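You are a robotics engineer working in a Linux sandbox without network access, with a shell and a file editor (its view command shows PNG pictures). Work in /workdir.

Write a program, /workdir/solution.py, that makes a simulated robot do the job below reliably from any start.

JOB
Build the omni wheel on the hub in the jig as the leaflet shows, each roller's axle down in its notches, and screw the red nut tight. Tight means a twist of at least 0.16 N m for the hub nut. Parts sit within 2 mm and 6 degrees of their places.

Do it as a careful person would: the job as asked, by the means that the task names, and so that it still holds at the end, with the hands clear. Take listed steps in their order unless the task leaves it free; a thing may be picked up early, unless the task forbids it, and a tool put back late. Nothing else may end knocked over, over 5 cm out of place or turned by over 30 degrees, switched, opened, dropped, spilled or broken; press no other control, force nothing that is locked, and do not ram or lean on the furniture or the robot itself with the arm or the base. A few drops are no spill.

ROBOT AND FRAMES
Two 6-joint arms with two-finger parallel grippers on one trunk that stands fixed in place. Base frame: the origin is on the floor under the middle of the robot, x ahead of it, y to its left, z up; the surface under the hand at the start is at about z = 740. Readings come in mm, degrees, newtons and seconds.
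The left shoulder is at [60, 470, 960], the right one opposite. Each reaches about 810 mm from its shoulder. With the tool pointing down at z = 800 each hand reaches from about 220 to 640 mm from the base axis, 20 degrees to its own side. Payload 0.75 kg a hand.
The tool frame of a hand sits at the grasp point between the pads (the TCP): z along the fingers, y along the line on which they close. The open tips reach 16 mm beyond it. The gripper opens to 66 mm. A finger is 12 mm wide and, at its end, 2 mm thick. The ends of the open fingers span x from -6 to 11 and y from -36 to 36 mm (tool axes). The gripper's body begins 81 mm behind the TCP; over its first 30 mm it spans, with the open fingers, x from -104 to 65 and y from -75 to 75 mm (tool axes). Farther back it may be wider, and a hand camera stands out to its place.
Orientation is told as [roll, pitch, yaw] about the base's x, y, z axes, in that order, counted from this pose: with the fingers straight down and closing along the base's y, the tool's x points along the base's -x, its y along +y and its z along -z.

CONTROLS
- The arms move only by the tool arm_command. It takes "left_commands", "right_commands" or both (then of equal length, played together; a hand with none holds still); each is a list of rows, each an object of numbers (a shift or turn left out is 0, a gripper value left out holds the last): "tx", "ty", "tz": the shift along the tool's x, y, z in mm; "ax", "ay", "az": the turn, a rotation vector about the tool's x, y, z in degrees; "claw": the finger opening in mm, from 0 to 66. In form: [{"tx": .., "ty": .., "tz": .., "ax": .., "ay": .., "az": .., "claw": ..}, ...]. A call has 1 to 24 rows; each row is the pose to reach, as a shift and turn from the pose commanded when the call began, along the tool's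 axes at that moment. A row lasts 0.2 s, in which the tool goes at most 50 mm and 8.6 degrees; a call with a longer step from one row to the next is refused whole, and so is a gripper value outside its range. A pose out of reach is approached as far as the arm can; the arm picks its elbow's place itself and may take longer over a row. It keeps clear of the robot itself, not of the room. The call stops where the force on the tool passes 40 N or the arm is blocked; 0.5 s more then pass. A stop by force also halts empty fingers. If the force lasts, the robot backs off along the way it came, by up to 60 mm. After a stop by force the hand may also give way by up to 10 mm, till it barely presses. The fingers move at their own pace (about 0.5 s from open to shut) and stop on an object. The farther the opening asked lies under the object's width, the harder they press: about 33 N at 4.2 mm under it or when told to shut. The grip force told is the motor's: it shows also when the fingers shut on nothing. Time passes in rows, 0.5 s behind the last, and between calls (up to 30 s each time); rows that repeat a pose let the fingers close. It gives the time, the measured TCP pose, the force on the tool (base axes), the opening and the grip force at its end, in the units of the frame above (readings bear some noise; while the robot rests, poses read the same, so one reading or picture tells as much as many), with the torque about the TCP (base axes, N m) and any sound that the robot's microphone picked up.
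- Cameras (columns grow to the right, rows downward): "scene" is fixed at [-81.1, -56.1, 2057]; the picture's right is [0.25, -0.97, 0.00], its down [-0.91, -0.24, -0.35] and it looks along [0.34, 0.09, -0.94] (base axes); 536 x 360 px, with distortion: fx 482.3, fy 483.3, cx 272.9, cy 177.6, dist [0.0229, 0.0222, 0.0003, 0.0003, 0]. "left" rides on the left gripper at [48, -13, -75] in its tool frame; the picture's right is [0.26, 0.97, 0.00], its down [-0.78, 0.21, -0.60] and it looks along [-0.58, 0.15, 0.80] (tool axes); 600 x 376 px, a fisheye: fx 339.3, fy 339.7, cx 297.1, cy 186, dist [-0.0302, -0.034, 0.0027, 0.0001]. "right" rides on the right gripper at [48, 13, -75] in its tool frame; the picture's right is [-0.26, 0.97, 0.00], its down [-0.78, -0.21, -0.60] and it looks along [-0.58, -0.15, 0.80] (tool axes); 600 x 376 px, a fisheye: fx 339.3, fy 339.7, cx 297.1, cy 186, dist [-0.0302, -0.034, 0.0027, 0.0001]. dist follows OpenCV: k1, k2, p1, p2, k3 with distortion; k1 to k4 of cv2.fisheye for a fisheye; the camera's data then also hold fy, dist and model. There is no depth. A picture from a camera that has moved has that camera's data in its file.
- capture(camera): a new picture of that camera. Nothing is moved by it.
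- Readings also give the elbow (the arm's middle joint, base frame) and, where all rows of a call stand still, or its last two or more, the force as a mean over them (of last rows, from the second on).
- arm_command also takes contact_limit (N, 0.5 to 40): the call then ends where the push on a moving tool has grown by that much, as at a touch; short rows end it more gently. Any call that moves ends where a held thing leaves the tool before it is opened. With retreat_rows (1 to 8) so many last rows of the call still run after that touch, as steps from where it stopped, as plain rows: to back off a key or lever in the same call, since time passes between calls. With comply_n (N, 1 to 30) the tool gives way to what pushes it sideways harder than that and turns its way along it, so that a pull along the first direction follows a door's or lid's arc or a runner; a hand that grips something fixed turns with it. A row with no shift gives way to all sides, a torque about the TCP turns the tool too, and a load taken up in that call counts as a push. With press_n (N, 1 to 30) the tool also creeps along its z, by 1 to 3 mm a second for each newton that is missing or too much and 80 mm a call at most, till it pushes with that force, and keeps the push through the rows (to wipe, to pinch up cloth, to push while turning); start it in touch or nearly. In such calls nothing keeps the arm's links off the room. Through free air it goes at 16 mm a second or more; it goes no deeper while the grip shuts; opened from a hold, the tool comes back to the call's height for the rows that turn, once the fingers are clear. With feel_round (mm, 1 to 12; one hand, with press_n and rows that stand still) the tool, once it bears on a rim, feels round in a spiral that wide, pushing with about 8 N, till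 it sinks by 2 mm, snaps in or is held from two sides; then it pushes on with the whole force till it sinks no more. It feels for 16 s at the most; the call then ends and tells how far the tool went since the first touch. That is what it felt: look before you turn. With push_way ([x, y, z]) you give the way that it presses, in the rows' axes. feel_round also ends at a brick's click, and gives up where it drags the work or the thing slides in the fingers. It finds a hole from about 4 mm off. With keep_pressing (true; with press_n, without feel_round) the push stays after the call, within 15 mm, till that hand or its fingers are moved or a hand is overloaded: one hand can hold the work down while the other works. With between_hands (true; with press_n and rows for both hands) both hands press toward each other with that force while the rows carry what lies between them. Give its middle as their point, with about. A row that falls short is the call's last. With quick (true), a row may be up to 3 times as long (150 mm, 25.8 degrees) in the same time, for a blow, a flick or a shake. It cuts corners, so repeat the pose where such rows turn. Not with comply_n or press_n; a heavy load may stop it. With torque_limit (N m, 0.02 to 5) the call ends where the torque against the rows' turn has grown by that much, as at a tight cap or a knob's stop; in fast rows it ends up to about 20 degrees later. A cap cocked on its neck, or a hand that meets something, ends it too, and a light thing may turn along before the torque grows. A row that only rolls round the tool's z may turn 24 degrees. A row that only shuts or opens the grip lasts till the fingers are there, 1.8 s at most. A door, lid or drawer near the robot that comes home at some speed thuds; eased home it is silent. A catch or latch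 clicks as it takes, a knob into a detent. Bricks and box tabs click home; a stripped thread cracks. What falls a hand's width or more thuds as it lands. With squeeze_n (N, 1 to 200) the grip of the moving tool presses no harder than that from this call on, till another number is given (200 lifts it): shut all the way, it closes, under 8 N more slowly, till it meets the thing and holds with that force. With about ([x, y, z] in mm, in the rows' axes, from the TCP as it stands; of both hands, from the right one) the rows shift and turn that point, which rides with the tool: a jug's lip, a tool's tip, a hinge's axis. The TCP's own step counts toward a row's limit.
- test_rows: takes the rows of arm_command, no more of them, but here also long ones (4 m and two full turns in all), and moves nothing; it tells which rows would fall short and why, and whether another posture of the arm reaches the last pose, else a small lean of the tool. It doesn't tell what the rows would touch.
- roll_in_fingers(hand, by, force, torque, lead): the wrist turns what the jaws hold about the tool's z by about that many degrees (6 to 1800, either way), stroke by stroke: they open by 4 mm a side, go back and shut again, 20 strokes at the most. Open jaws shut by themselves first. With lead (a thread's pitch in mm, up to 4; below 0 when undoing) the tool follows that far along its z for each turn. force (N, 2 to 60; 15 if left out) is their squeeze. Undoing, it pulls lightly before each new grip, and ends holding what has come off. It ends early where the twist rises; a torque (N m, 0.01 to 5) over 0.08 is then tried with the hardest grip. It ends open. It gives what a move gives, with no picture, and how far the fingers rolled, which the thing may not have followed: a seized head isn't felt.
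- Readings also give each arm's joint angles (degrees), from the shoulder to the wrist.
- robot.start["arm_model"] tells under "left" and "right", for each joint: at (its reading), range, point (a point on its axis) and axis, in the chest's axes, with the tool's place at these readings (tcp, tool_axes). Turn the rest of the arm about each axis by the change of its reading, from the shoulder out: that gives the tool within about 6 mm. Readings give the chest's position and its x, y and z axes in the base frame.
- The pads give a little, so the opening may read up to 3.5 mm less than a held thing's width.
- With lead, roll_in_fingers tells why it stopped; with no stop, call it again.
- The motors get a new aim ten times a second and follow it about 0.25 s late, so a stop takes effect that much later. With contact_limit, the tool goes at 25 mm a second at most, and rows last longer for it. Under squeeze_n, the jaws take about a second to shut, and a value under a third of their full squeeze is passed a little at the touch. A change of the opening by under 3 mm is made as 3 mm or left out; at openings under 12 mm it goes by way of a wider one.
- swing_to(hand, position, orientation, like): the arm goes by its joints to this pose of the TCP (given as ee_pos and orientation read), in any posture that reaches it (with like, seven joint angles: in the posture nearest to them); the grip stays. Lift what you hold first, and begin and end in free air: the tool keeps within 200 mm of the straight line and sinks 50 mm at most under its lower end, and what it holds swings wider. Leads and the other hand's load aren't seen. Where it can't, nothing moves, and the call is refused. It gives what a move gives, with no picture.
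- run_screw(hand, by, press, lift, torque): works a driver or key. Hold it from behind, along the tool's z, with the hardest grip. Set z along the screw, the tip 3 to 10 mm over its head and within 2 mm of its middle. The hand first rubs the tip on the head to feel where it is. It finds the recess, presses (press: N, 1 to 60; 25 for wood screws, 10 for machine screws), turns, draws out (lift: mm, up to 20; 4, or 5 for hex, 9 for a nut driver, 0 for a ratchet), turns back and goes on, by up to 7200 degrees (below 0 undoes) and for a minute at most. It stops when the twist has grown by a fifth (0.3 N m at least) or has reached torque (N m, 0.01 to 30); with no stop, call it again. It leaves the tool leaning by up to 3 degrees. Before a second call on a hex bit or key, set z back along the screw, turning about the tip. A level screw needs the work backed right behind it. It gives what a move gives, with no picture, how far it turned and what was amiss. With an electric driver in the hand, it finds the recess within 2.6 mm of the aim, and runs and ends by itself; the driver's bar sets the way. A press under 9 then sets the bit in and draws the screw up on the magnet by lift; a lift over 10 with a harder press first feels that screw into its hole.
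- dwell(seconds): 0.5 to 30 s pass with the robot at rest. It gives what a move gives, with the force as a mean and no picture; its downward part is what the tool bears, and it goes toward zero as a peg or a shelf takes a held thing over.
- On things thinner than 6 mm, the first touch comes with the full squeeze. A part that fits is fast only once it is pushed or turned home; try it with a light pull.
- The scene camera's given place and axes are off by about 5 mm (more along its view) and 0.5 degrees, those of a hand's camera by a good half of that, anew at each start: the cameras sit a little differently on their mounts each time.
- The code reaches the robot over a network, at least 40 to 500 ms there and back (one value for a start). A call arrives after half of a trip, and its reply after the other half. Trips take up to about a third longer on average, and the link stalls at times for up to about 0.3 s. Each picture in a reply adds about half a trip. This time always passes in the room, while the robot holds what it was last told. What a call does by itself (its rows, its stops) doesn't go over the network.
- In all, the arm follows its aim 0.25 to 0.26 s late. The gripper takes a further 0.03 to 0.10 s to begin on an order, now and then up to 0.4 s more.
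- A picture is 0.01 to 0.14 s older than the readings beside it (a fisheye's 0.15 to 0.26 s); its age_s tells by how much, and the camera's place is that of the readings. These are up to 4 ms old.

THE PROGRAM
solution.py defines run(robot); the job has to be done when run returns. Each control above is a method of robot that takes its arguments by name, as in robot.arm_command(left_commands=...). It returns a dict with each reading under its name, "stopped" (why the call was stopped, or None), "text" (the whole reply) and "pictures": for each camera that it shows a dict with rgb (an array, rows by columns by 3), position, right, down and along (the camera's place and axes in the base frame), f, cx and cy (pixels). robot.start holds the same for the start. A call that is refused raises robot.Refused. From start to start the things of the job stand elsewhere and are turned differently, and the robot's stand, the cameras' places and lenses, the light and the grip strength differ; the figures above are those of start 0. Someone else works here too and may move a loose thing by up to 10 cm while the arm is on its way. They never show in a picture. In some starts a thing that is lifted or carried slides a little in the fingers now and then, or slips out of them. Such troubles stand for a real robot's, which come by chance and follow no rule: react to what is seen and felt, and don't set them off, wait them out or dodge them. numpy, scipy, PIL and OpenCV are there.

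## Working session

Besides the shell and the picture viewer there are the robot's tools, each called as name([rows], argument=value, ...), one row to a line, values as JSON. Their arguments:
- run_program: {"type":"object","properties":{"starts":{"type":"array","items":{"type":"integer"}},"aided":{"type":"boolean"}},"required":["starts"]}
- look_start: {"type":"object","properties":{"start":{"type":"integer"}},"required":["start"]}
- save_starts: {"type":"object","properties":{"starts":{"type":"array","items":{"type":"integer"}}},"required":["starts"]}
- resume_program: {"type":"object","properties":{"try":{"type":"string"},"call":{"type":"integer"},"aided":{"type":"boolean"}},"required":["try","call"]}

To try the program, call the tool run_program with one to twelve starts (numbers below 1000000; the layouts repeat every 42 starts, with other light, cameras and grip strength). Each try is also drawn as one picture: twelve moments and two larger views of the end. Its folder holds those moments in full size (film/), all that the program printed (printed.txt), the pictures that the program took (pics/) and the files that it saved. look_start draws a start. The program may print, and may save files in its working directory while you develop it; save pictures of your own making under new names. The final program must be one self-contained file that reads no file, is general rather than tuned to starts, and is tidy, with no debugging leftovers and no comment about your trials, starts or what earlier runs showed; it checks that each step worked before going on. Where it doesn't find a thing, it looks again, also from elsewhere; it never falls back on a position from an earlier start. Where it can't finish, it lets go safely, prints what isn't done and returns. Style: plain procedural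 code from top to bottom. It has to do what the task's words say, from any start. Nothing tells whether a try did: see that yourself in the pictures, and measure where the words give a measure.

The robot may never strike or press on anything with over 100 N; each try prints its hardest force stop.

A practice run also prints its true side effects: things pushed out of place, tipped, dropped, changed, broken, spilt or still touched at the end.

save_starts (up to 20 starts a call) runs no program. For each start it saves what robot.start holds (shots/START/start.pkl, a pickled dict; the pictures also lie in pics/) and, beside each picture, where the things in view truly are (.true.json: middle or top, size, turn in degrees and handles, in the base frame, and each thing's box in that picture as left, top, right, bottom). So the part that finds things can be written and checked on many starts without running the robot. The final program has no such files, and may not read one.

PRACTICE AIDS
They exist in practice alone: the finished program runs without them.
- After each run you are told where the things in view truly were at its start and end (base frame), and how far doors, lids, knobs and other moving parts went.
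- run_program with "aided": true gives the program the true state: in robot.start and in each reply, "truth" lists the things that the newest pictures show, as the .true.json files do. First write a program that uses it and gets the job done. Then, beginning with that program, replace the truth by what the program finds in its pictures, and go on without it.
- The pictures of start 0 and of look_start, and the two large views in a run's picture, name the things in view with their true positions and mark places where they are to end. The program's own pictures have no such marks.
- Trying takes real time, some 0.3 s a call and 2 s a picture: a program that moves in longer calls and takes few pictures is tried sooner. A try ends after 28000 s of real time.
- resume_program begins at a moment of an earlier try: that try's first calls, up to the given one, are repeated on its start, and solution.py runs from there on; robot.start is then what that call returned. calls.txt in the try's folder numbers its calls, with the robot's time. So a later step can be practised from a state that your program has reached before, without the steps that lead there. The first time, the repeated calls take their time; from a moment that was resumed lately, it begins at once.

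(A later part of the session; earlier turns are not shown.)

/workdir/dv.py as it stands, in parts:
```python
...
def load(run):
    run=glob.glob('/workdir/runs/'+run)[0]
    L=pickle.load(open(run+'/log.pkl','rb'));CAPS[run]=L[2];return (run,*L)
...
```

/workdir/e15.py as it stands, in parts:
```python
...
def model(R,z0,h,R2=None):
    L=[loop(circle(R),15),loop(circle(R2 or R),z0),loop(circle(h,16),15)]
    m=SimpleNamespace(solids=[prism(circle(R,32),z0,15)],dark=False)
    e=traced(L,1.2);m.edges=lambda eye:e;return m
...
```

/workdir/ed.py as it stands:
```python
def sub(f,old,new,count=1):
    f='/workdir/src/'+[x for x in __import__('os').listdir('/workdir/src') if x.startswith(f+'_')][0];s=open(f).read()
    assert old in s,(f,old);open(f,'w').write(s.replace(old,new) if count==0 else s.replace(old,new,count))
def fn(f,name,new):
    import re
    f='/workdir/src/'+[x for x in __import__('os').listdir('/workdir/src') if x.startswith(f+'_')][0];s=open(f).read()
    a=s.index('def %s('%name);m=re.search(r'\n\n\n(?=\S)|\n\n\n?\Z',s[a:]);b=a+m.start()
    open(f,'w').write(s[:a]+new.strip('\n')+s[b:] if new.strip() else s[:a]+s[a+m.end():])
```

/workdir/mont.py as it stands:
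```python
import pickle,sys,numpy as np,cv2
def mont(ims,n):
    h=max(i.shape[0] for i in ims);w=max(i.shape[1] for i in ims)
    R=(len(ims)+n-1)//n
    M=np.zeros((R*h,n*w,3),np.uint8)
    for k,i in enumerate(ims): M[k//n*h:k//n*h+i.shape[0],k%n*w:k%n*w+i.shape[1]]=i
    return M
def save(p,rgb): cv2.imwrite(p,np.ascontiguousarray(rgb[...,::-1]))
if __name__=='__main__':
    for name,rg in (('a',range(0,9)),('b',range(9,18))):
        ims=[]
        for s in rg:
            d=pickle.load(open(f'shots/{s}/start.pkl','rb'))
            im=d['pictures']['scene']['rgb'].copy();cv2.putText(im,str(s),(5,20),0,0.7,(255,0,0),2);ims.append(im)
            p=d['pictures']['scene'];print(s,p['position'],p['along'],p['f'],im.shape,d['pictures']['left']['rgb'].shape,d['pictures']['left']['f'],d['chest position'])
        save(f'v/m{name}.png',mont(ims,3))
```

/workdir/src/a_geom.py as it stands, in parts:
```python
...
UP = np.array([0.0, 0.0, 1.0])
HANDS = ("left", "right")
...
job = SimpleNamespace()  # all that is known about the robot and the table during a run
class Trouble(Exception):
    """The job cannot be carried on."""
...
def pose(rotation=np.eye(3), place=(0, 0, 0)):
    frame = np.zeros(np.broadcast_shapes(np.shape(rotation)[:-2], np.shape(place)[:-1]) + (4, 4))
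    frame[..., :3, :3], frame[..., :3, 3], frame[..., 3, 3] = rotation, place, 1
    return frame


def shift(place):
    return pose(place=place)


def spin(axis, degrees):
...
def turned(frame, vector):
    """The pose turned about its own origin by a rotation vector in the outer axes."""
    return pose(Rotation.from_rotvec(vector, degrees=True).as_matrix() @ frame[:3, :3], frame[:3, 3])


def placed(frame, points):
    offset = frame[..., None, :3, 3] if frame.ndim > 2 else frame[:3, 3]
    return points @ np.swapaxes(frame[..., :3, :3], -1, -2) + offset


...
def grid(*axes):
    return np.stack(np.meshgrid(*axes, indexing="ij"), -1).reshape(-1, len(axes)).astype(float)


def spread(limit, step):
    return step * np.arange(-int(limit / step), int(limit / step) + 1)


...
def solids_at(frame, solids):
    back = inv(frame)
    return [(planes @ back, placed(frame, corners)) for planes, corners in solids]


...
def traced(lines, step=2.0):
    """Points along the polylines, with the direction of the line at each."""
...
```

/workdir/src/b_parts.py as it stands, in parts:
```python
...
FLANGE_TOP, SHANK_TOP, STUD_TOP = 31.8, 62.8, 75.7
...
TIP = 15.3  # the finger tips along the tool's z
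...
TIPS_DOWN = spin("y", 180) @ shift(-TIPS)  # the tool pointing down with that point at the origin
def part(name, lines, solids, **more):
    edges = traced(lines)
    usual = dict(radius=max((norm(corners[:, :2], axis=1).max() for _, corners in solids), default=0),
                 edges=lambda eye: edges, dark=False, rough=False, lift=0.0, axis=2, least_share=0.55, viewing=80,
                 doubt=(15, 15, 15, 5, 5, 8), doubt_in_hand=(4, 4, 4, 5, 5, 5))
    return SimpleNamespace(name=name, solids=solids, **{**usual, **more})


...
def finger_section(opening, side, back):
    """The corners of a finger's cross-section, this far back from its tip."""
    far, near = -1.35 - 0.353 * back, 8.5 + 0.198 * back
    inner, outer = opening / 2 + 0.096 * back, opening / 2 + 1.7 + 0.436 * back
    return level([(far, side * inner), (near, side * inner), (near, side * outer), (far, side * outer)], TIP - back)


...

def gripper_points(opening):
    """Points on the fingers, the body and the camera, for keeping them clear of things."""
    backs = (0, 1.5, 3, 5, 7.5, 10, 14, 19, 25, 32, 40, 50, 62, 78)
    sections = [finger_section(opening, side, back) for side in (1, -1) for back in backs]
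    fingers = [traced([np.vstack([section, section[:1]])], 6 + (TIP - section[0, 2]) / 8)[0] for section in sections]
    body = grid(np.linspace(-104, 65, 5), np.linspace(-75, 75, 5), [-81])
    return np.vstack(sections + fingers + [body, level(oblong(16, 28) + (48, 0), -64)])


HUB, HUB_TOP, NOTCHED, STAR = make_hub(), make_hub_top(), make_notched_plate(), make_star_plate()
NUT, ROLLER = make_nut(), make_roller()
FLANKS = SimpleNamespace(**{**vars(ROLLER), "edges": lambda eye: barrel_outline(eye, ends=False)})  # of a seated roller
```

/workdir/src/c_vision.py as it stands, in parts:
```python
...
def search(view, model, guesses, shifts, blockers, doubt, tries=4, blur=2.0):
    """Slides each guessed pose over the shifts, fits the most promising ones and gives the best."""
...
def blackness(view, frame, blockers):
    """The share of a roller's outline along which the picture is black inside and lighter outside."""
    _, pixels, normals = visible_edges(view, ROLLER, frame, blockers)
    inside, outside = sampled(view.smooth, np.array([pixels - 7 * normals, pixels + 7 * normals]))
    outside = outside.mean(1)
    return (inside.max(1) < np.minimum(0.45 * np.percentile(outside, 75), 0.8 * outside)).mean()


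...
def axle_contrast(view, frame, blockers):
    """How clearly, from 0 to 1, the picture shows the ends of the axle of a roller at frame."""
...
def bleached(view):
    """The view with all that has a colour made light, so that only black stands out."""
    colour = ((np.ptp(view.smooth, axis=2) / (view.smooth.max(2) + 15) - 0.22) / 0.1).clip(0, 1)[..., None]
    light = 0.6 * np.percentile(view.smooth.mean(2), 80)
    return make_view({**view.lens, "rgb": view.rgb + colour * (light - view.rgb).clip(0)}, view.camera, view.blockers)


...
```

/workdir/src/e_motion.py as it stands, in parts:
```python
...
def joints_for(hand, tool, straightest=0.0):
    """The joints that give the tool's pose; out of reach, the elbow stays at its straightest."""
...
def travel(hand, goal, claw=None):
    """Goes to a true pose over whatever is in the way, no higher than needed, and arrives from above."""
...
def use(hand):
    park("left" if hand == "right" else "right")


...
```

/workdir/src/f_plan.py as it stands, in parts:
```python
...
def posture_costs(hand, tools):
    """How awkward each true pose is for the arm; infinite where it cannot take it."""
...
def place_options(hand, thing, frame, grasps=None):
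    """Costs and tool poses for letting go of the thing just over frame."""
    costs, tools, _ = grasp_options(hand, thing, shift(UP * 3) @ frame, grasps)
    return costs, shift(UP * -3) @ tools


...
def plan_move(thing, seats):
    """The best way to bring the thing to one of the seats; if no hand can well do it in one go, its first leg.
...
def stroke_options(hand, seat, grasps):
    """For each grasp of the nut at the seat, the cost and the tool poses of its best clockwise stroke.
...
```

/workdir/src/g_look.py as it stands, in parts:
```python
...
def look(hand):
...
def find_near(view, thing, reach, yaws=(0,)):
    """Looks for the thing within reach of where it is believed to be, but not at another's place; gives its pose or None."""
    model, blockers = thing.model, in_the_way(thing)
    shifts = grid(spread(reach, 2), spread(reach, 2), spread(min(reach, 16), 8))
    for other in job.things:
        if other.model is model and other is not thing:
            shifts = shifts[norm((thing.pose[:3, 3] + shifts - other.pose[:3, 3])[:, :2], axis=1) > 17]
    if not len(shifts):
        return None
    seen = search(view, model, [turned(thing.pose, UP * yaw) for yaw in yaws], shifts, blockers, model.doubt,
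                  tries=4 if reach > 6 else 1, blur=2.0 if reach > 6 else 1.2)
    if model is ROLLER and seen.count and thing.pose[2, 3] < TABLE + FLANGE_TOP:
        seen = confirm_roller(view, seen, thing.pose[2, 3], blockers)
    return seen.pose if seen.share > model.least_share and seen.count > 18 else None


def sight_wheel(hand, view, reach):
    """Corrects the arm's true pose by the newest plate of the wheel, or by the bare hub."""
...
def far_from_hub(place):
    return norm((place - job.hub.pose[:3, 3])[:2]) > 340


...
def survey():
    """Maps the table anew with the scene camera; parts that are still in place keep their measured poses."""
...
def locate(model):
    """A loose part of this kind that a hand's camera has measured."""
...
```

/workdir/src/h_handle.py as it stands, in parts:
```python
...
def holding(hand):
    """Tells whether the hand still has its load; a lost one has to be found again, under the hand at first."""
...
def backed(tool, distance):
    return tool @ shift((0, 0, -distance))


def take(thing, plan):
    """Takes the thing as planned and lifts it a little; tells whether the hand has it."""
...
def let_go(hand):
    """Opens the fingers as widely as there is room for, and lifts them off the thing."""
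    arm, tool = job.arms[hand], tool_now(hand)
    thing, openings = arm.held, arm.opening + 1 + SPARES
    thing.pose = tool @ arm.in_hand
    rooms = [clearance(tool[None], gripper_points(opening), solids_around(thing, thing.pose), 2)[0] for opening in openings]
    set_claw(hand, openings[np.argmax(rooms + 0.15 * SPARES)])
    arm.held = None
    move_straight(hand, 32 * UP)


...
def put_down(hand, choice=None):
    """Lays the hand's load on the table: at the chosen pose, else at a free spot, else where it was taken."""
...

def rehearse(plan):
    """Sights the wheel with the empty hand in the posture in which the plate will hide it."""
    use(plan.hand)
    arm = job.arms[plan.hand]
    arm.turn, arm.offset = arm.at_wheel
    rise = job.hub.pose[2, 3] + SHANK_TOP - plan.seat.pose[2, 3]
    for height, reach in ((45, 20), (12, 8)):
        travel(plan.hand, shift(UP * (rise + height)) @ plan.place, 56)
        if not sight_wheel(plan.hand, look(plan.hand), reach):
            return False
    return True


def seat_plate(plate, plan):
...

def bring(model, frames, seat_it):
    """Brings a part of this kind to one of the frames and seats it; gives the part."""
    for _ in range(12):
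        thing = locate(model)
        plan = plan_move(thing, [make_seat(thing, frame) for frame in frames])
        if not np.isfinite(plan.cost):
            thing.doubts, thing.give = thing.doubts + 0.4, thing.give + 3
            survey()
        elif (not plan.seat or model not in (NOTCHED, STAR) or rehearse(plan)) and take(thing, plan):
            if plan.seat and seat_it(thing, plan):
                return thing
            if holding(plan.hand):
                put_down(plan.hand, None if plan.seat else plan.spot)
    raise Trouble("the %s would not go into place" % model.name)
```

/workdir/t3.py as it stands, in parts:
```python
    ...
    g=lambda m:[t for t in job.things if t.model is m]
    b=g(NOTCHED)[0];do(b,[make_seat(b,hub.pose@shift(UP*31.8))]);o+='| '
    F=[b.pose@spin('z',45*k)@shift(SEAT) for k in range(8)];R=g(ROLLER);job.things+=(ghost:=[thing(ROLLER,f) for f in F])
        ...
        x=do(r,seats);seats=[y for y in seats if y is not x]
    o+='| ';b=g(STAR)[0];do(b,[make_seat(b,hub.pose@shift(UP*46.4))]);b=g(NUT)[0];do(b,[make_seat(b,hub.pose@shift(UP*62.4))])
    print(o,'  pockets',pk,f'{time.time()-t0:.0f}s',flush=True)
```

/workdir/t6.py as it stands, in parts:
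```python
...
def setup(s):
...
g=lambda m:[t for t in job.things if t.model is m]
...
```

View /workdir/v/a.png

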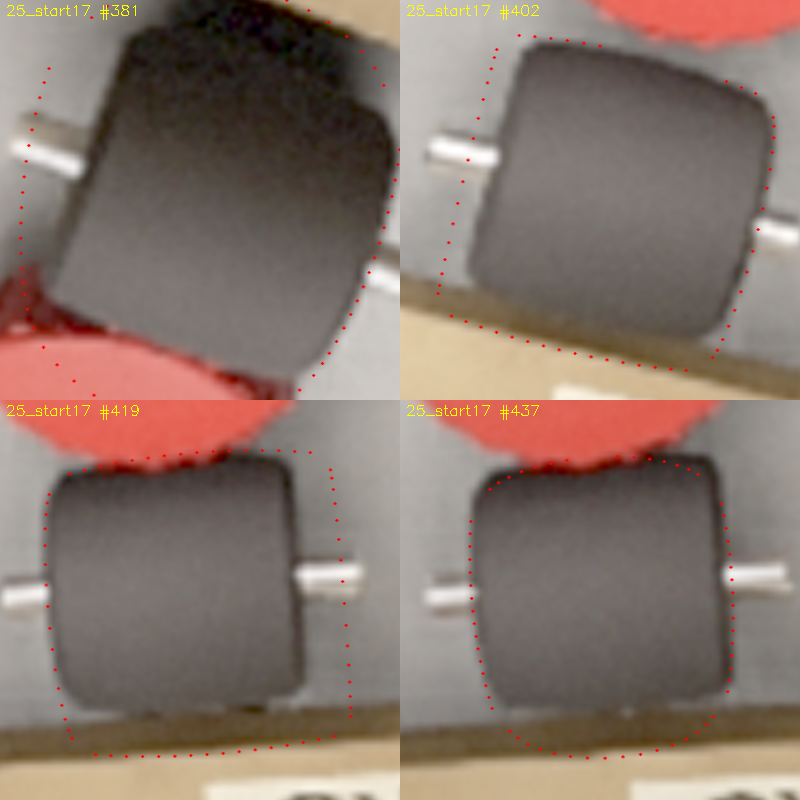

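```bash
cd /workdir && cat > /tmp/p.py <<'EOF'
exec(open('ed.py').read())
fn('c','confirm_roller','''
def confirm_roller(view, first, height, blockers):
    """The best fit of a roller near a first one; its outline is nearly square, and dark neighbours blur it."""
    def merit(seen):
        axle = axle_contrast(view, seen.pose, blockers)
        if seen.count <= 18 or blackness(view, seen.pose, blockers) < (0.35 if axle > 0.7 else 0.78):
            return 0.0
        return seen.share + 0.4 * axle - 0.008 * abs(seen.pose[2, 3] - height)

    fits, sight = [first], first.pose[:3, 3] - view.camera[:3, 3]
    for picture in (view, bleached(view)) if merit(first) < 1.2 else ():
        for yaw, rise in grid((0, 90), (-8, 0, 8)):
            start = shift(sight * (height + rise - first.pose[2, 3]) / sight[2]) @ first.pose
            fits.append(search(picture, ROLLER, [turned(start, UP * (yaw + more)) for more in spread(30, 10)],
                               grid(spread(5, 1), spread(5, 1), [0]), blockers, ROLLER.doubt, tries=1, blur=1.0))
    best = max(fits, key=merit)
    return best if merit(best) else SimpleNamespace(pose=first.pose, count=0, share=0.0)
''')
EOF
python3 /tmp/p.py && time python3 e27.py
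```

```text
319
[[  0.16   0.91 -21.16  -3.31   0.12   0.02   0.    -8.87  -3.31   0.5 ]
 [  0.44   0.91  -4.66  -2.44   0.74   0.05   0.91  -4.24  -2.44   0.77]
 [  0.94   0.94  -1.98  -1.36   0.91   0.07   0.94  -1.85  -1.36   0.91]
 [  2.64   1.    -0.11   0.44   1.     0.12   1.    -0.09   0.43   1.  ]
 [  6.05   1.     1.19   2.19   1.     0.29   1.     1.19   2.16   1.  ]
 [ 13.75   1.     4.98   3.02   1.     0.5    1.     4.98   3.01   1.  ]
 [ 18.15   1.     9.65  83.5    1.     1.     1.     9.65   3.7    1.  ]]
('/022_start1', 171) [  5.25   0.72   1.69 -54.14   0.21   0.23   0.79  -0.24   1.4    0.5 ]
('/022_start1', 448) [  9.7    0.42  14.16 -48.83   0.3    0.16   1.    -1.03  -1.03   1.  ]
('/022_start3', 73) [ 4.69  0.77 -2.27 -0.16  1.    0.3   0.79 -2.2  -0.29  1.  ]
('/022_start4', 443) [523.24   0.62  15.85   0.     0.79   0.09   0.62  15.85   0.     0.79]
('/022_start4', 461) [550.31   0.53   0.57   0.     0.19   1.     0.61  -6.7    0.     1.  ]
('/022_start4', 497) [572.97   0.58  -6.59   0.     1.     0.22   0.61  -6.57   0.     1.  ]
('/022_start9', 274) [ 10.63   1.   -21.16  83.5    0.12   1.     1.     0.67   0.95   1.  ]
('/022_start9', 487) [614.24   0.73 -14.4    0.     0.07   0.26   0.69   7.59   0.     1.  ]
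('/022_start9', 642) [ 9.24  0.75  3.1  -5.43  0.83  0.15  0.8  -2.4   0.84  1.  ]
('/022_start9', 644) [ 2.91  0.78 -5.7   5.52  1.    0.28  0.89 -6.24  5.51  1.  ]
('/022_start9', 646) [ 2.6   0.78 -1.59  3.75  1.    0.45  0.83 -1.65  5.76  1.  ]
('/024_start9', 249) [8.84 0.94 9.65 1.8  1.   0.5  0.   9.65 1.8  1.  ]
('/024_start9', 445) [610.49   0.65 -13.51   0.     0.43   0.05   0.86 -13.34   0.     0.05]
('/024_start9', 451) [ 3.22  0.77 -2.34  1.67  1.    0.15  0.88 -1.3   1.94  1.  ]
('/024_start9', 457) [ 9.26  0.78  3.35 -1.65  0.92  0.13  0.83 -1.65  1.7   1.  ]
('/024_start9', 459) [ 8.65  0.73 -2.49 -2.72  1.    0.24  0.86 -5.75  4.37  1.  ]
('/024_start9', 465) [ 2.52  0.8  -2.46  1.87  1.    0.26  0.83 -2.1   1.53  1.  ]
('/024_start9', 467) [ 9.17  0.67  3.12 -0.97  1.    0.31  0.86 -0.32  3.22  1.  ]
('/024_start9', 473) [ 2.68  0.8  -2.37  2.13  1.    0.27  0.8  -1.86  1.86  1.  ]
('/024_start9', 475) [ 5.71  0.64  1.18 -7.49  0.75  0.38  0.91  0.1  -2.39  1.  ]
('/024_start9', 487) [ 3.19  0.73 -2.51  1.76  1.    0.1   0.86 -1.43  1.3   1.  ]
('025_start17', 99) [10.27  0.67  5.83  2.71  0.77  0.16  0.78 -6.57  2.32  1.  ]
('025_start17', 101) [  5.18   0.71   0.06 -88.63   0.17   1.     0.92  -1.45   4.91   1.  ]
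('025_start17', 107) [  3.28   0.79  -0.69 -87.16   0.39   1.     0.75   1.39   3.77   1.  ]
('025_start17', 381) [ 14.26   0.52  16.54 -79.41   0.16   0.56   0.77   2.03  -0.39   1.  ]
('025_start17', 388) [  2.37   0.66  -2.15 -89.98   0.17   1.     0.95  -2.62   2.81   1.  ]
('025_start17', 391) [ 15.02   0.55 -17.22  84.9    0.35   0.22   0.39   6.49   4.37   0.97]
('025_start17', 398) [ 4.56  0.66  8.69  1.18  0.87  0.34  0.85 -2.95  2.46  1.  ]
('025_start17', 400) [ 7.42  0.64  5.23  1.77  0.7   0.21  0.8  -7.15  1.34  1.  ]
('025_start17', 402) [  8.01   0.61  -0.74   2.64   0.77   0.5    0.96 -16.88   0.97   1.  ]
('025_start17', 419) [ 8.43  0.64 18.58  1.97  0.55  0.19  0.73 -0.27  0.95  1.  ]
('025_start17', 437) [ 2.55  0.6  -2.54 89.7   0.34  1.    0.81 -1.77  2.32  1.  ]
('/025_start9', 21) [ 2.62  0.77 -1.75  2.53  1.    0.24  0.77 -1.75  2.53  1.  ]
('/025_start9', 387) [11.35  0.62 -1.24 -5.95  0.95  0.43  0.62 -1.24 -5.95  0.95]
real	1m18.939s
user	1m15.057s
sys	0m3.641s
```

```bash
cd /workdir && cat > /tmp/p.py <<'EOF'
exec(open('ed.py').read())
sub('c','''        if seen.count <= 18 or blackness''','''        if seen.count <= 18 or axle < 0.45 or blackness''')
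sub('g','''    return seen.pose if seen.share > model.least_share and seen.count > 18 else None''','''    return seen.pose if seen.share > model.least_share + 0.13 * far_from_hub(seen.pose[:3, 3]) and seen.count > 18 else None''')
fn('a','clearance','''
def clearance(tools, points, solids, enough):
    """For each tool pose, how far the points that ride on it stay from the solids, up to enough.

    Points far behind the finger tips lie far apart, so they count as balls.
    """
    radii = np.interp(points[:, 2], (-81, -20), (9, 0))
    cloud = placed(tools, points).reshape(-1, 3)
    order = np.argsort(cloud[:, 2])
    x, y, z = cloud[order].T.copy()
    gaps = np.full(len(cloud), enough + 9.0)
    for planes, corners in solids:
        low, high = corners.min(0) - enough - 9, corners.max(0) + enough + 9
        end = np.searchsorted(z, high[2])
        near = order[:end][(x[:end] > low[0]) & (x[:end] < high[0]) & (y[:end] > low[1]) & (y[:end] < high[1])]
        gaps[near] = np.minimum(gaps[near], (planes[:, :3] @ cloud[near].T + planes[:, 3:]).max(0))
    return (gaps.reshape(len(tools), len(points)) - radii).min(1).clip(None, enough)
''')
fn('b','gripper_points','''
def gripper_points(opening):
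    """Points on the fingers and in their rail, the camera and the housings, for keeping them clear of things."""
    backs = (0, 1.5, 3, 5, 7.5, 10, 14, 19, 25, 32, 40, 50, 62, 78)
    sections = [finger_section(opening, side, back) for side in (1, -1) for back in backs]
    fingers = [traced([np.vstack([section, section[:1]])], 6 + (TIP - section[0, 2]) / 8)[0] for section in sections]
    boxes = [((-20, 20), (-75, 75), (-104, -81)), ((45, 65), (-25, 25), (-93, -70)),
             ((-104, -57), (-24, 24), (-136, -96)), ((-35, 25), (-30, 30), (-180, -122))]
    body = [grid(*[np.linspace(low, high, 2 + (high - low) // 21) for low, high in box]) for box in boxes]
    return np.vstack(sections + fingers + body)
''')
fn('h','rehearse','''
def rehearse(plan):
    """Sights the wheel with the empty hand in the posture in which the plate will hide it."""
    use(plan.hand)
    arm = job.arms[plan.hand]
    arm.turn, arm.offset = arm.at_wheel
    over_shank = shift(UP * (job.hub.pose[2, 3] + SHANK_TOP - plan.seat.pose[2, 3])) @ plan.place
    for distance, reach in ((45, 20), (12, 8)):
        travel(plan.hand, backed(over_shank, distance), 56)
        if not sight_wheel(plan.hand, look(plan.hand), reach):
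            return False
    return True
''')
fn('f','make_seat','''
def make_seat(thing, frame, care=1):
    """A place on the wheel with each hand's options for it, their costs times care; the harder it is, the more urgent."""
    if thing.model is NUT:
        options = {hand: stroke_options(hand, frame, NUT.grasps) for hand in HANDS}
    else:
        options = {hand: place_options(hand, thing, frame) for hand in HANDS}
    for costs, _ in options.values():
        costs *= care
        costs[thing.model.rough] = np.inf
    least = min(costs.min() for costs, _ in options.values())
    return SimpleNamespace(pose=frame, options=options, urgency=1.2 * least if np.isfinite(least) else 0.0)
''')
fn('h','bring','''
def bring(model, frames, seat_it):
    """Brings a part of this kind to one of the frames and seats it; gives the part."""
    is_plate = model in (NOTCHED, STAR)
    for attempt in range(12):
        thing = locate(model)
        plan = plan_move(thing, [make_seat(thing, frame, 1 + is_plate * (1 + attempt)) for frame in frames])
        if not np.isfinite(plan.cost):
            thing.doubts, thing.give = thing.doubts + 0.4, thing.give + 3
            survey()
        elif (not (plan.seat and is_plate) or rehearse(plan)) and take(thing, plan):
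            if plan.seat and seat_it(thing, plan):
                return thing
            if holding(plan.hand):
                put_down(plan.hand, None if plan.seat else plan.spot)
    raise Trouble("the %s would not go into place" % model.name)
''')
EOF
python3 /tmp/p.py && sed -i 's/make_seat(b,hub.pose@shift(UP\*31.8))/make_seat(b,hub.pose@shift(UP*31.8),2)/; s/make_seat(b,hub.pose@shift(UP\*46.4))/make_seat(b,hub.pose@shift(UP*46.4),2)/' t3.py && ls shots | sort -n | tr '\n' ' ' && python3 -c "
from dv import *
print(len(gripper_points(30)))" && (python3 t3.py 9 13 17 & python3 t6.py 9 13 16 17 27; wait)
```

```text
0 1 2 3 4 5 6 7 8 9 10 11 12 13 14 15 16 17 18 19 20 21 22 23 24 25 26 27 28 29 30 31 533
9 hub 490,-20: r7 | r0 linf  [[636.  30. 752.] y-84 d[725, 763]] l0>l1 l1 r1 linf  [[621.   3. 752.] y24 d[730, 734]] l3 l14 | r3 r7    pockets 10/0 inf/1 10/6 2/inf 1/7 1/1 1/0 2/0 37s
9
   8
   [636.  30.] hub+[146.  50.] d725 start/plate/alone [inf inf  9.]
   [621.   3.] hub+[131.  23.] d730 start/plate/alone [inf inf inf]
13
   8
   [644.  54.] hub+[104. -26.] d717 start/plate/alone [inf inf inf]
16
   8
   [609.  -4.] hub+[119.  66.] d720 start/plate/alone [10. 16. 14.]
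17
   8
   [567.  -5.] hub+[77. 15.] d688 start/plate/alone [ 5. inf inf]
27
   8
   [662.  76.] hub+[122.  46.] d719 start/plate/alone [ 9. 13. 13.]
13 hub 540,80: r4>l7 | l1 r5>l1 l11 l1 r4 l2 l2 linf  [[644.  54. 752.] y166 d[717, 785]] | r1>l3 l7    pockets 4/3 inf/8 7/inf 1/inf 0/inf 0/9 0/4 1/3 29s
17 hub 490,-20: r5 | r0 r0 l1 linf  [[567.  -5. 752.] y157 d[695, 688]] l1 r1 l3 l1>r5 | r2 l9    pockets 10/0 inf/1 7/3 2/16 1/3 0/1 1/0 2/0 18s
```

```bash
cd /workdir && python3 rep.py '025*' && sed -n '1,80p' runs/025_start9/log.txt | cut -c1-170
```

```text
025_start13 |1 18:fetch_from 21:fetch_from 34:!!the force on the tool passed its limit at 40 N (the readings 37:take-F 46:!!the force on the tool passed its limit at 40 N (the readings 49:!!the force on the tool passed its limit at 40 N (the readings 52:take-F 61:!!the force on the tool passed its limit at 40 N (the readings 64:!!the force on the tool passed its limit at 40 N (the readings 67:take-F 74:rehearse-F 76:rehearse-F 78:rehearse-F 80:rehearse-F 82:rehearse-F 84:rehearse-F 86:rehearse-F 88:rehearse-F 90:rehearse-F 92:rehearse-F 94:rehearse-F 96:rehearse-F strokes 0
025_start17 |1 18:fetch_from 38:put_down |2 99:take-F 101:examine-F |3 |4 |5 |6 |7 |8 |9 381:take-F 391:take-F 413:take-F 419:examine-F 424:examine-F 428:examine-F 432:examine-F 437:examine-F 442:examine-F 446:examine-F 450:examine-F 454:examine-F 458:examine-F 462:examine-F 464:sweep_tabl 469:examine-F 472:sweep_tabl 480:examine-F 483:sweep_tabl 488:examine-F strokes 0
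025_start58 |1 18:fetch_from 21:fetch_from 37:put_down |2 |3 |4 216:short10.5 |5 |6 |7 354:short12.1 |8 |9 |10 |11 541:put_down |12 |13 strokes 17
025_start9 |1 18:fetch_from 21:fetch_from |2 |3 |4 |5 203:put_down |6 288:short4.4 |7 |8 400:put_down |9 459:examine-F 463:examine-F 467:examine-F 474:examine-F 478:examine-F 482:examine-F 488:examine-F 492:examine-F 496:examine-F strokes 0
   3     6 calibrate right
   5    14  travel right <[474.8 -46.1 884.2] y-120.0 t15.0> err [-2.2  0.4 -0.6] [-0.3  0.2  0.1] j [ 44.  55.  47.   4.  64. -17.] True
   6    14  fit fingers #6 92 0.88 d [-0.4 -3.8  0.2] own [ 3.4 -1.5 -1.1] rot [ 0.1 -0.1 -0.1]
   6    14  fit hub #6 363 0.80 d [-6.1 -0.7  5.3] own [-6.1 -0.6  5.3] rot [ 3.4  1.5 -1.8]
   7    18  travel right <[481.6 -34.3 856.8] y-120.0 t15.0> err [0.1 1.2 0.6] [-0.  -0.1 -0.1] j [ 43.  56.  49.   8.  59. -18.] True
   8    18  fit hub #8 338 0.79 d [1.4 0.1 0.2] own [1.4 0.1 0.2] rot [-0.1  0.  -0.1]
   8    18 -> True
   8    18 calibrate left
  10    25  travel right <[ 181.8 -581.9 1007.1] y137.0 t3.6> err [ 1.1 -0.5  2.1] [ 0.2 -0.4  0.1] j [-45. -25. 120.   0.  85.  -0.] True
  12    33  travel left <[470.6  24.7 880.6] y120.0 t20.0> err [-2.9 -0.1 -1.7] [ 0.6  0.2 -0.2] j [-46.  54.  50.  -5.  57.  16.] True
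  13    33  fit fingers #13 96 0.92 d [-1.3  1.7  2.2] own [ 1.3 -0.2 -2.8] rot [-0.2 -0.   0.3]
  13    33  fit hub #13 342 0.76 d [-4.8 -4.5  0.6] own [-4.9 -4.4  0.6] rot [-1.   0.9 -1.5]
  14    36  travel left <[478.5  10.9 854.5] y120.0 t20.0> err [-1.5  0.  -0.7] [ 0.5 -0.1  0. ] j [-46.  60.  45.  -7.  57.  18.] True
  15    36  fit hub #15 311 0.74 d [-0.2 -0.3  0.6] own [-0.2 -0.3  0.6] rot [-0.  -0.   0.2]
  15    36 -> True
  15    36 survey
  17    44  travel left <[ 181.9  591.6 1010.7] y-133.8 t1.3> err [0.5 0.5 1.4] [ 0.  -0.1 -0. ] j [ 45. -25. 120.  -0.  85.   0.] True
  18    44 === checkpoint 1
  18    44 fetch_from_behind_hub roller[640.  36. 752.]
  18    44  examine roller[640.  36. 752.] 50
  20    52   travel left <[606.9  56.1 804.6] y114.8 t35.0> err [-2.8 -0.1 -2.1] [ 0.2  0.3 -0.2] j [-38.  70.  39.   5.  37.  20.] True
  21    52   fit roller #21 49 0.77 d [ 0.2  2.  -1.8] own [ 2.  -0.4 -1.8] rot [-1.1  0.   2.5]
  21    52   fit roller #21 44 0.96 d [ 0.   1.3 -0.5] own [ 0.5  1.1 -0.5] rot [0.3 0.  1.3]
  21    52  -> True
  21    52 fetch_from_behind_hub roller[626.  11. 752.]
  21    52 locate notched plate
  21    52  examine notched plate[ 374. -242.  740.] 80
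  23    60   travel left <[ 181.9  591.6 1010.7] y-133.8 t1.3> err [0.5 0.6 1.2] [ 0.1  0.1 -0.3] j [ 45. -25. 120.   0.  85.   0.] True
  25    67   travel right <[ 360.2 -250.   834.3] y-150.0 t5.0> err [-0.3 -1.1  0.5] [-0.  0. -0.] j [ 34.  24. 108.   5.  42.   3.] True
  26    67   fit notched plate #26 711 0.93 d [ 4.8  5.5 -2.4] own [ 7.2 -1.4 -2.4] rot [-0.9  0.4  1.2]
  26    67  -> True
  26    67 -> notched plate[ 379. -237.  740.]
  26    67 plan_move notched plate[ 379. -237.  740.] [.] -> plan(right 1.6 g82 <[493.1 -14.4 771.8] y0.8 t0.0>)
  26    67 rehearse plan(right 1.6 g82 <[493.1 -14.4 771.8] y0.8 t0.0>)
  27    73  travel right <[492.6 -14.9 870.8] y-139.2 t15.0> err [-1.2 -1.3 -1.3] [-0.5  0.4 -0.1] j [46. 61. 37.  2. 66.  7.] True
  28    73  fit hub #28 216 0.77 d [-1.2 -0.5 -2.1] own [-1.2 -0.5 -2.1] rot [-0.6  0.5  0.4]
  29    74  travel right <[492.6 -14.9 837.8] y-139.2 t15.0> err [0.8 0.2 2.2] [ 0.2 -0.1 -0.2] j [46. 64. 38.  2. 63.  6.] True
  30    74  fit hub #30 252 0.80 d [ 0.3 -0.3  0.5] own [ 0.3 -0.3  0.5] rot [ 0.  -0.2 -0.3]
  30    74 -> True
  30    74 take notched plate[ 379. -237.  740.] plan(right 1.6 g82 <[493.1 -14.4 771.8] y0.8 t0.0>)
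  31    79  travel right <[ 380.1 -245.6  797.9] y-78.7 t14.1> err [2.5 1.8 2.5] [ 0.4 -0.4  0.4] j [ 26.  33. 105.  26.  41. -94.] True
  32    79  fit notched plate #32 568 0.94 d [ 5.  -0.3  0.3] own [ 2.1 -4.6  0.3] rot [-0.5 -0.9 -0.4]
  33    81  travel right <[ 384.  -245.   792.1] y-78.9 t14.5> err [2.3 1.9 2.1] [ 0.1 -0.5  0.3] j [ 26.  34. 105.  27.  39. -94.] True
  34    81  fit notched plate #34 550 0.93 d [-0.2 -0.3 -0.3] own [-0.3  0.  -0.3] rot [-0.   0.1 -0. ]
  35    82   nudge [-1.8  0.8 -6. ] got [-2.   0.3 -4.7] F 4.6 off 
  36    82   nudge [-1.1  0.9 -5.9] got [-0.7  1.  -6. ] F 4.8 off 
  37    83   nudge [-0.8  1.2 -5.9] got [-1.1  1.3 -6.2] F 4.3 off 
  38    84   nudge [-0.2  1.4 -5.8] got [-1.2  0.9 -6.6] F 4.1 off 
  38    84  glide right [ 383.4 -237.1  747.4] [-0.   0.2 -1. ] 8 -> 7.7
  39    85   nudge [ 0.2  0.9 -2.9] got [-0.5  0.3 -3.4] F 5.2 off 
  40    86   nudge [ 0.3  1.1 -2.8] got [-1.   0.5 -3.4] F 3.9 off 
  40    86  glide right [ 383.4 -237.1  747.4] [-0.   0.2 -1. ] 0.3 -> 0.9
  41    87  set_claw right 0 -> None
  42    89  move_straight right [ 0.  0. 25.] -> True
  43    89  fit notched plate #43 507 0.90 d [-0.1  0.8  1.2] own [0.6 0.5 1.2] rot [-0.1  0.  -0.1]
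  43    89 -> True
  43    89 seat_plate notched plate[ 381. -239.  763.] plan(right 1.6 g82 <[493.1 -14.4 771.8] y0.8 t0.0>)
  44    93  travel right <[491.5 -15.7 849.4] y-139.3 t15.3> err [-0.7  0.5  0.3] [-0.1  0.3  0.1] j [46. 62. 38.  2. 63.  7.] True
  45    93  fit notched plate #45 490 0.87 d [-0.1 -0.  -0. ] own [-0.1 -0.  -0. ] rot [-0.  0. -0.]
  46    94   nudge [ 0.2  0.  -3.5] got [-0.1  0.8 -2.5] F 3.7 off 
  47    95   nudge [ 0.2 -0.4 -3.5] got [ 0.2  0.  -3.5] F 3.4 off 
  48    96   nudge [ 0.1 -0.4 -3.5] got [-0.3 -0.4 -4.4] F 2.7 off 
  49    97   nudge [ 0.3 -0.2 -3.5] got [-0.1 -0.5 -3.9] F 2.4 off 
  50    97   nudge [ 0.4  0.1 -3.5] got [ 1.   0.7 -2.3] F 3.6 off 
  51    98   nudge [-0.3 -0.3 -3.5] got [ 0.1 -0.3 -3.2] F 4.5 off 
  52    99   nudge [-0.3 -0.1 -3.5] got [-0.5 -0.8 -3.6] F 3.8 off 
  52    99  glide right [493.1 -14.4 771.8] [-0. -0. -1.] 31.5 -> 31.4
  53   100   nudge [ 0.   0.  -3.5] got [ 0.2  0.1 -2.8] F 4.8 off 
  54   100   nudge [-0.   0.  -3.5] got [-0.5  0.3 -3.9] F 4.3 off 
  55   101   nudge [ 0.   0.  -3.5] got [ 0.  -0.2 -3.8] F 3.3 off 
  56   102   nudge [ 0.   0.  -3.5] got [ 0.3  0.  -2.6] F 3.7 off 
  57   103   nudge [-0.   0.  -3.5] got [ 0.2  0.2 -3.7] F 4.5 off 
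  58   104   nudge [-0.   0.  -3.5] got [-0.1  0.  -3.8] F 4.1 off 
  59   104   nudge [-0.   0.  -3.5] got [-0.2 -0.1 -3.1] F 3.6 off 
  60   105   nudge [ 0.   0.  -3.5] got [ 0.1  0.  -4. ] F 4.5 off 
  61   106   nudge [-0.   0.  -3.2] got [ 0.1  0.  -2.3] F 5.0 off 
  62   106   nudge [-0.   0.  -0.9] got [0.1 0.  0. ] F 7.3 off 
  63   107   nudge [-0.   0.  -0.9] got [0.1 0.  0. ] F 8.9 off 
  64   108   nudge [-0.   0.  -0.9] got [ 0.   0.1 -0.1] F 8.9 off 
  65   109   nudge [0.  0.  3.7] got [0.  0.  0.1] F 5.9 off 
```

```bash
cd /workdir && python3 -c "
import pickle
s=pickle.load(open('shots/13/start.pkl','rb'))
for h in ('left',):
    m=s['arm_model'][h]
    for j in (m['joints'] if isinstance(m,dict) and 'joints' in m else m): print(j)
" | cut -c1-200
cat > e29.py <<'EOF'
from t6 import *
rng=np.random.default_rng(0)
for s,xy in ((13,(644,54)),(9,(636,30)),(9,(621,3))):
    setup(s);r=min(g(ROLLER),key=lambda t:norm(t.pose[:2,3]-xy));S=[b for t in job.things if t.model is not ROLLER for b in solids_at(t.pose,t.model.solids)]+job.fixtures
    print(s,r.pose[:2,3],'hub',g(HUB)[0].pose[:2,3])
    for h in HANDS:
        N=60000
        az=rng.uniform(0,360,N);le=rng.uniform(25,58,N);tw=rng.uniform(0,360,N)
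        R=spin('z',az)@spin('y',le)@spin('z',tw)
        T=shift(r.pose[:3,3]+UP*-1)@R@TIPS_DOWN
        pc=posture_costs(h,T);ok=np.isfinite(pc)&(abs(T[:,2,1])<.45)
        T=T[ok];pc=pc[ok]
        if not len(T): print(h,'none');continue
        P=gripper_points(34)
        gp=clearance(T,P[P[:,2]<-5],S,20);gt=clearance(T,P[P[:,2]>=-5],S,20)
        o=np.argsort(-np.minimum(gp,gt+8))[:6]
        print(h,len(T),(np.minimum(gp,gt)>.3).sum())
        for i in o:
            e=inv(r.pose)@T[i]
            print('   body %.1f tips %.1f cost %.0f lean %.0f'%(gp[i],gt[i],pc[i],le[ok][i]),'close.axle %.0f'%np.degrees(np.arccos(abs(e[1,1]))),'z.axle %.0f'%np.degrees(np.arccos(abs(e[1,2]))),'xz %.2f yz %.2f'%(T[i,2,0],T[i,2,1]),joints_for(h,T[i]).round())
EOF
python3 e29.py
```

```text
at
range
point
axis
slides
tcp
tool_axes
13 [644.  54.] hub [540.  80.]
left 1131 18
   body 8.2 tips 2.2 cost 9 lean 43 close.axle 27 z.axle 64 xz 0.60 yz 0.32 [ -31.   79.   33.  -32.   32. -163.]
   body 6.1 tips 0.1 cost 8 lean 47 close.axle 30 z.axle 60 xz 0.58 yz 0.44 [ -30.   79.   36.  -43.   30. -158.]
   body 5.2 tips 4.0 cost 10 lean 42 close.axle 24 z.axle 68 xz 0.63 yz 0.22 [ -32.   78.   35.  -23.   28. -166.]
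   body 5.1 tips 3.1 cost 8 lean 43 close.axle 26 z.axle 65 xz 0.62 yz 0.27 [ -31.   78.   34.  -30.   30. -161.]
   body 4.3 tips 5.0 cost 10 lean 40 close.axle 24 z.axle 69 xz 0.62 yz 0.17 [ -33.   79.   32.  -19.   32. -167.]
   body 4.2 tips 2.2 cost 8 lean 45 close.axle 29 z.axle 62 xz 0.64 yz 0.31 [ -30.   78.   35.  -39.   30. -152.]
right none
9 [636.  30.] hub [490. -20.]
left 576 146
   body 13.4 tips 6.9 cost 8 lean 43 close.axle 46 z.axle 59 xz -0.69 yz 0.03 [-38.  79.  33.   3.  25.  -2.]
   body 12.5 tips 7.3 cost 9 lean 44 close.axle 46 z.axle 60 xz -0.70 yz -0.00 [-37.  78.  34.  -1.  23.   1.]
   body 11.8 tips 6.6 cost 8 lean 44 close.axle 50 z.axle 60 xz -0.69 yz -0.04 [-37.  79.  33.   1.  24.  -5.]
   body 11.4 tips 6.4 cost 8 lean 44 close.axle 53 z.axle 58 xz -0.69 yz -0.06 [-38.  79.  33.   6.  25. -13.]
   body 11.3 tips 2.7 cost 8 lean 43 close.axle 32 z.axle 60 xz -0.63 yz 0.27 [-37.  79.  32.  -1.  26.  24.]
   body 10.5 tips 6.4 cost 9 lean 45 close.axle 49 z.axle 59 xz -0.70 yz -0.05 [-37.  78.  35.  -0.  22.  -3.]
right none
9 [621.   3.] hub [490. -20.]
left 284 52
   body 8.9 tips 0.2 cost 11 lean 47 close.axle 46 z.axle 48 xz -0.61 yz -0.41 [-39.  79.  35.  -3.  19. -30.]
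   body 7.5 tips 1.1 cost 11 lean 48 close.axle 46 z.axle 49 xz -0.65 yz -0.35 [-40.  78.  36.   5.  18. -34.]
   body 7.5 tips 2.5 cost 11 lean 48 close.axle 45 z.axle 51 xz -0.70 yz -0.26 [-42.  78.  36.  21.  18. -46.]
   body 7.2 tips 0.7 cost 11 lean 48 close.axle 45 z.axle 49 xz -0.64 yz -0.38 [-40.  78.  36.   6.  18. -37.]
   body 6.8 tips 5.2 cost 10 lean 47 close.axle 69 z.axle 50 xz -0.72 yz 0.11 [-40.  79.  34.   2.  20.   7.]
   body 6.6 tips -0.2 cost 12 lean 49 close.axle 45 z.axle 48 xz -0.62 yz -0.43 [-40.  78.  37.   3.  16. -39.]
right 48 0
   body -4.0 tips 2.3 cost 13 lean 49 close.axle 16 z.axle 76 xz -0.71 yz 0.26 [39. 79. 36. 11. 16.  8.]
   body -4.5 tips -0.2 cost 13 lean 50 close.axle 27 z.axle 80 xz -0.64 yz 0.42 [ 41.  79.  36. -10.  15.  46.]
   body -4.5 tips 6.3 cost 16 lean 48 close.axle 11 z.axle 79 xz 0.74 yz -0.07 [  41.   79.   36.   -6.   17. -168.]
   body -4.8 tips -0.2 cost 13 lean 50 close.axle 27 z.axle 81 xz -0.63 yz 0.42 [ 41.  79.  36. -15.  16.  51.]
   body -5.8 tips 4.7 cost 14 lean 53 close.axle 33 z.axle 69 xz -0.79 yz -0.12 [ 37.  79.  38.  46.  16. -61.]
   body -6.6 tips 4.9 cost 13 lean 48 close.axle 10 z.axle 80 xz 0.73 yz -0.14 [  41.   79.   36.   -9.   17. -158.]
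```

```bash
cd /workdir && cp -r src src_026 && grep -n "grasps\|\.grasp\b\|widths\|rough" src/[a-y]_*.py | cut -c1-200
```

```text
src/b_parts.py:3:# through a pocket. The origin of a roller is its middle, and its y is the axle.
src/b_parts.py:18:                 edges=lambda eye: edges, dark=False, rough=False, lift=0.0, axis=2, least_share=0.55, viewing=80,
src/b_parts.py:23:def boss_grasps(height, yaws):
src/b_parts.py:46:    grasps = boss_grasps(height - 8.5, range(0, 90, 10))
src/b_parts.py:48:                grasps=grasps, widths=np.full(len(grasps), 34.0), yaws=range(0, 90, 5),
src/b_parts.py:89:    grasps = boss_grasps(4.0, [0])
src/b_parts.py:91:                grasps=grasps, widths=np.full(len(grasps), 32.0), shell=bulk[1], yaws=[0], viewing=50, least_share=0.62,
src/b_parts.py:123:    rough = [spin("z", yaw) @ spin("y", lean) @ shift((0, 0, -2)) @ TIPS_DOWN for yaw, lean in slants]
src/b_parts.py:127:                grasps=np.array(across + rough), rough=np.arange(len(across + rough)) >= len(across),
src/b_parts.py:128:                widths=np.r_[[24.0] * len(across), 33, [28.5] * (len(rough) - 1)],
src/e_motion.py:96:    """Takes the tool through true poses, allowing for the arm's sag."""
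src/f_plan.py:1:# ------------------------------------------------------------------ choosing grasps
src/f_plan.py:24:def grasp_options(hand, thing, frame, grasps=None):
src/f_plan.py:27:    grasps, widths = (model.grasps, model.widths) if grasps is None else (grasps, np.array([job.arms[hand].opening + 1]))
src/f_plan.py:28:    tools = frame @ model.twins @ grasps[:, None]
src/f_plan.py:31:    for width in np.unique(widths):
src/f_plan.py:32:        which = np.isfinite(posture) & (widths == width)[:, None]
src/f_plan.py:38:    twin, spare = np.divmod(costs.reshape(len(grasps), -1).argmin(1), len(SPARES))
src/f_plan.py:39:    each = np.arange(len(grasps))
src/f_plan.py:40:    return costs[each, twin, spare], tools[each, twin], widths + SPARES[spare]
src/f_plan.py:43:def place_options(hand, thing, frame, grasps=None):
src/f_plan.py:45:    costs, tools, _ = grasp_options(hand, thing, shift(UP * 3) @ frame, grasps)
src/f_plan.py:93:def stroke_options(hand, seat, grasps):
src/f_plan.py:98:    tools = seat @ spin("z", -np.arange(0, 720, STROKE_STEP)) @ grasps[:, None]
src/f_plan.py:112:        options = {hand: stroke_options(hand, frame, NUT.grasps) for hand in HANDS}
src/f_plan.py:117:        costs[thing.model.rough] = np.inf
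src/h_handle.py:20:    arm, grasp = job.arms[hand], model.grasps[plan.grasp]
src/h_handle.py:36:    if abs(arm.opening - model.widths[plan.grasp] + 1) > 4.5:
src/h_handle.py:190:    frame = plan.place @ inv(plate.model.grasps[plan.grasp])
src/i_nut.py:60:        options = {hand: stroke_options(hand, nut.pose, NUT.grasps) for hand in HANDS}
```

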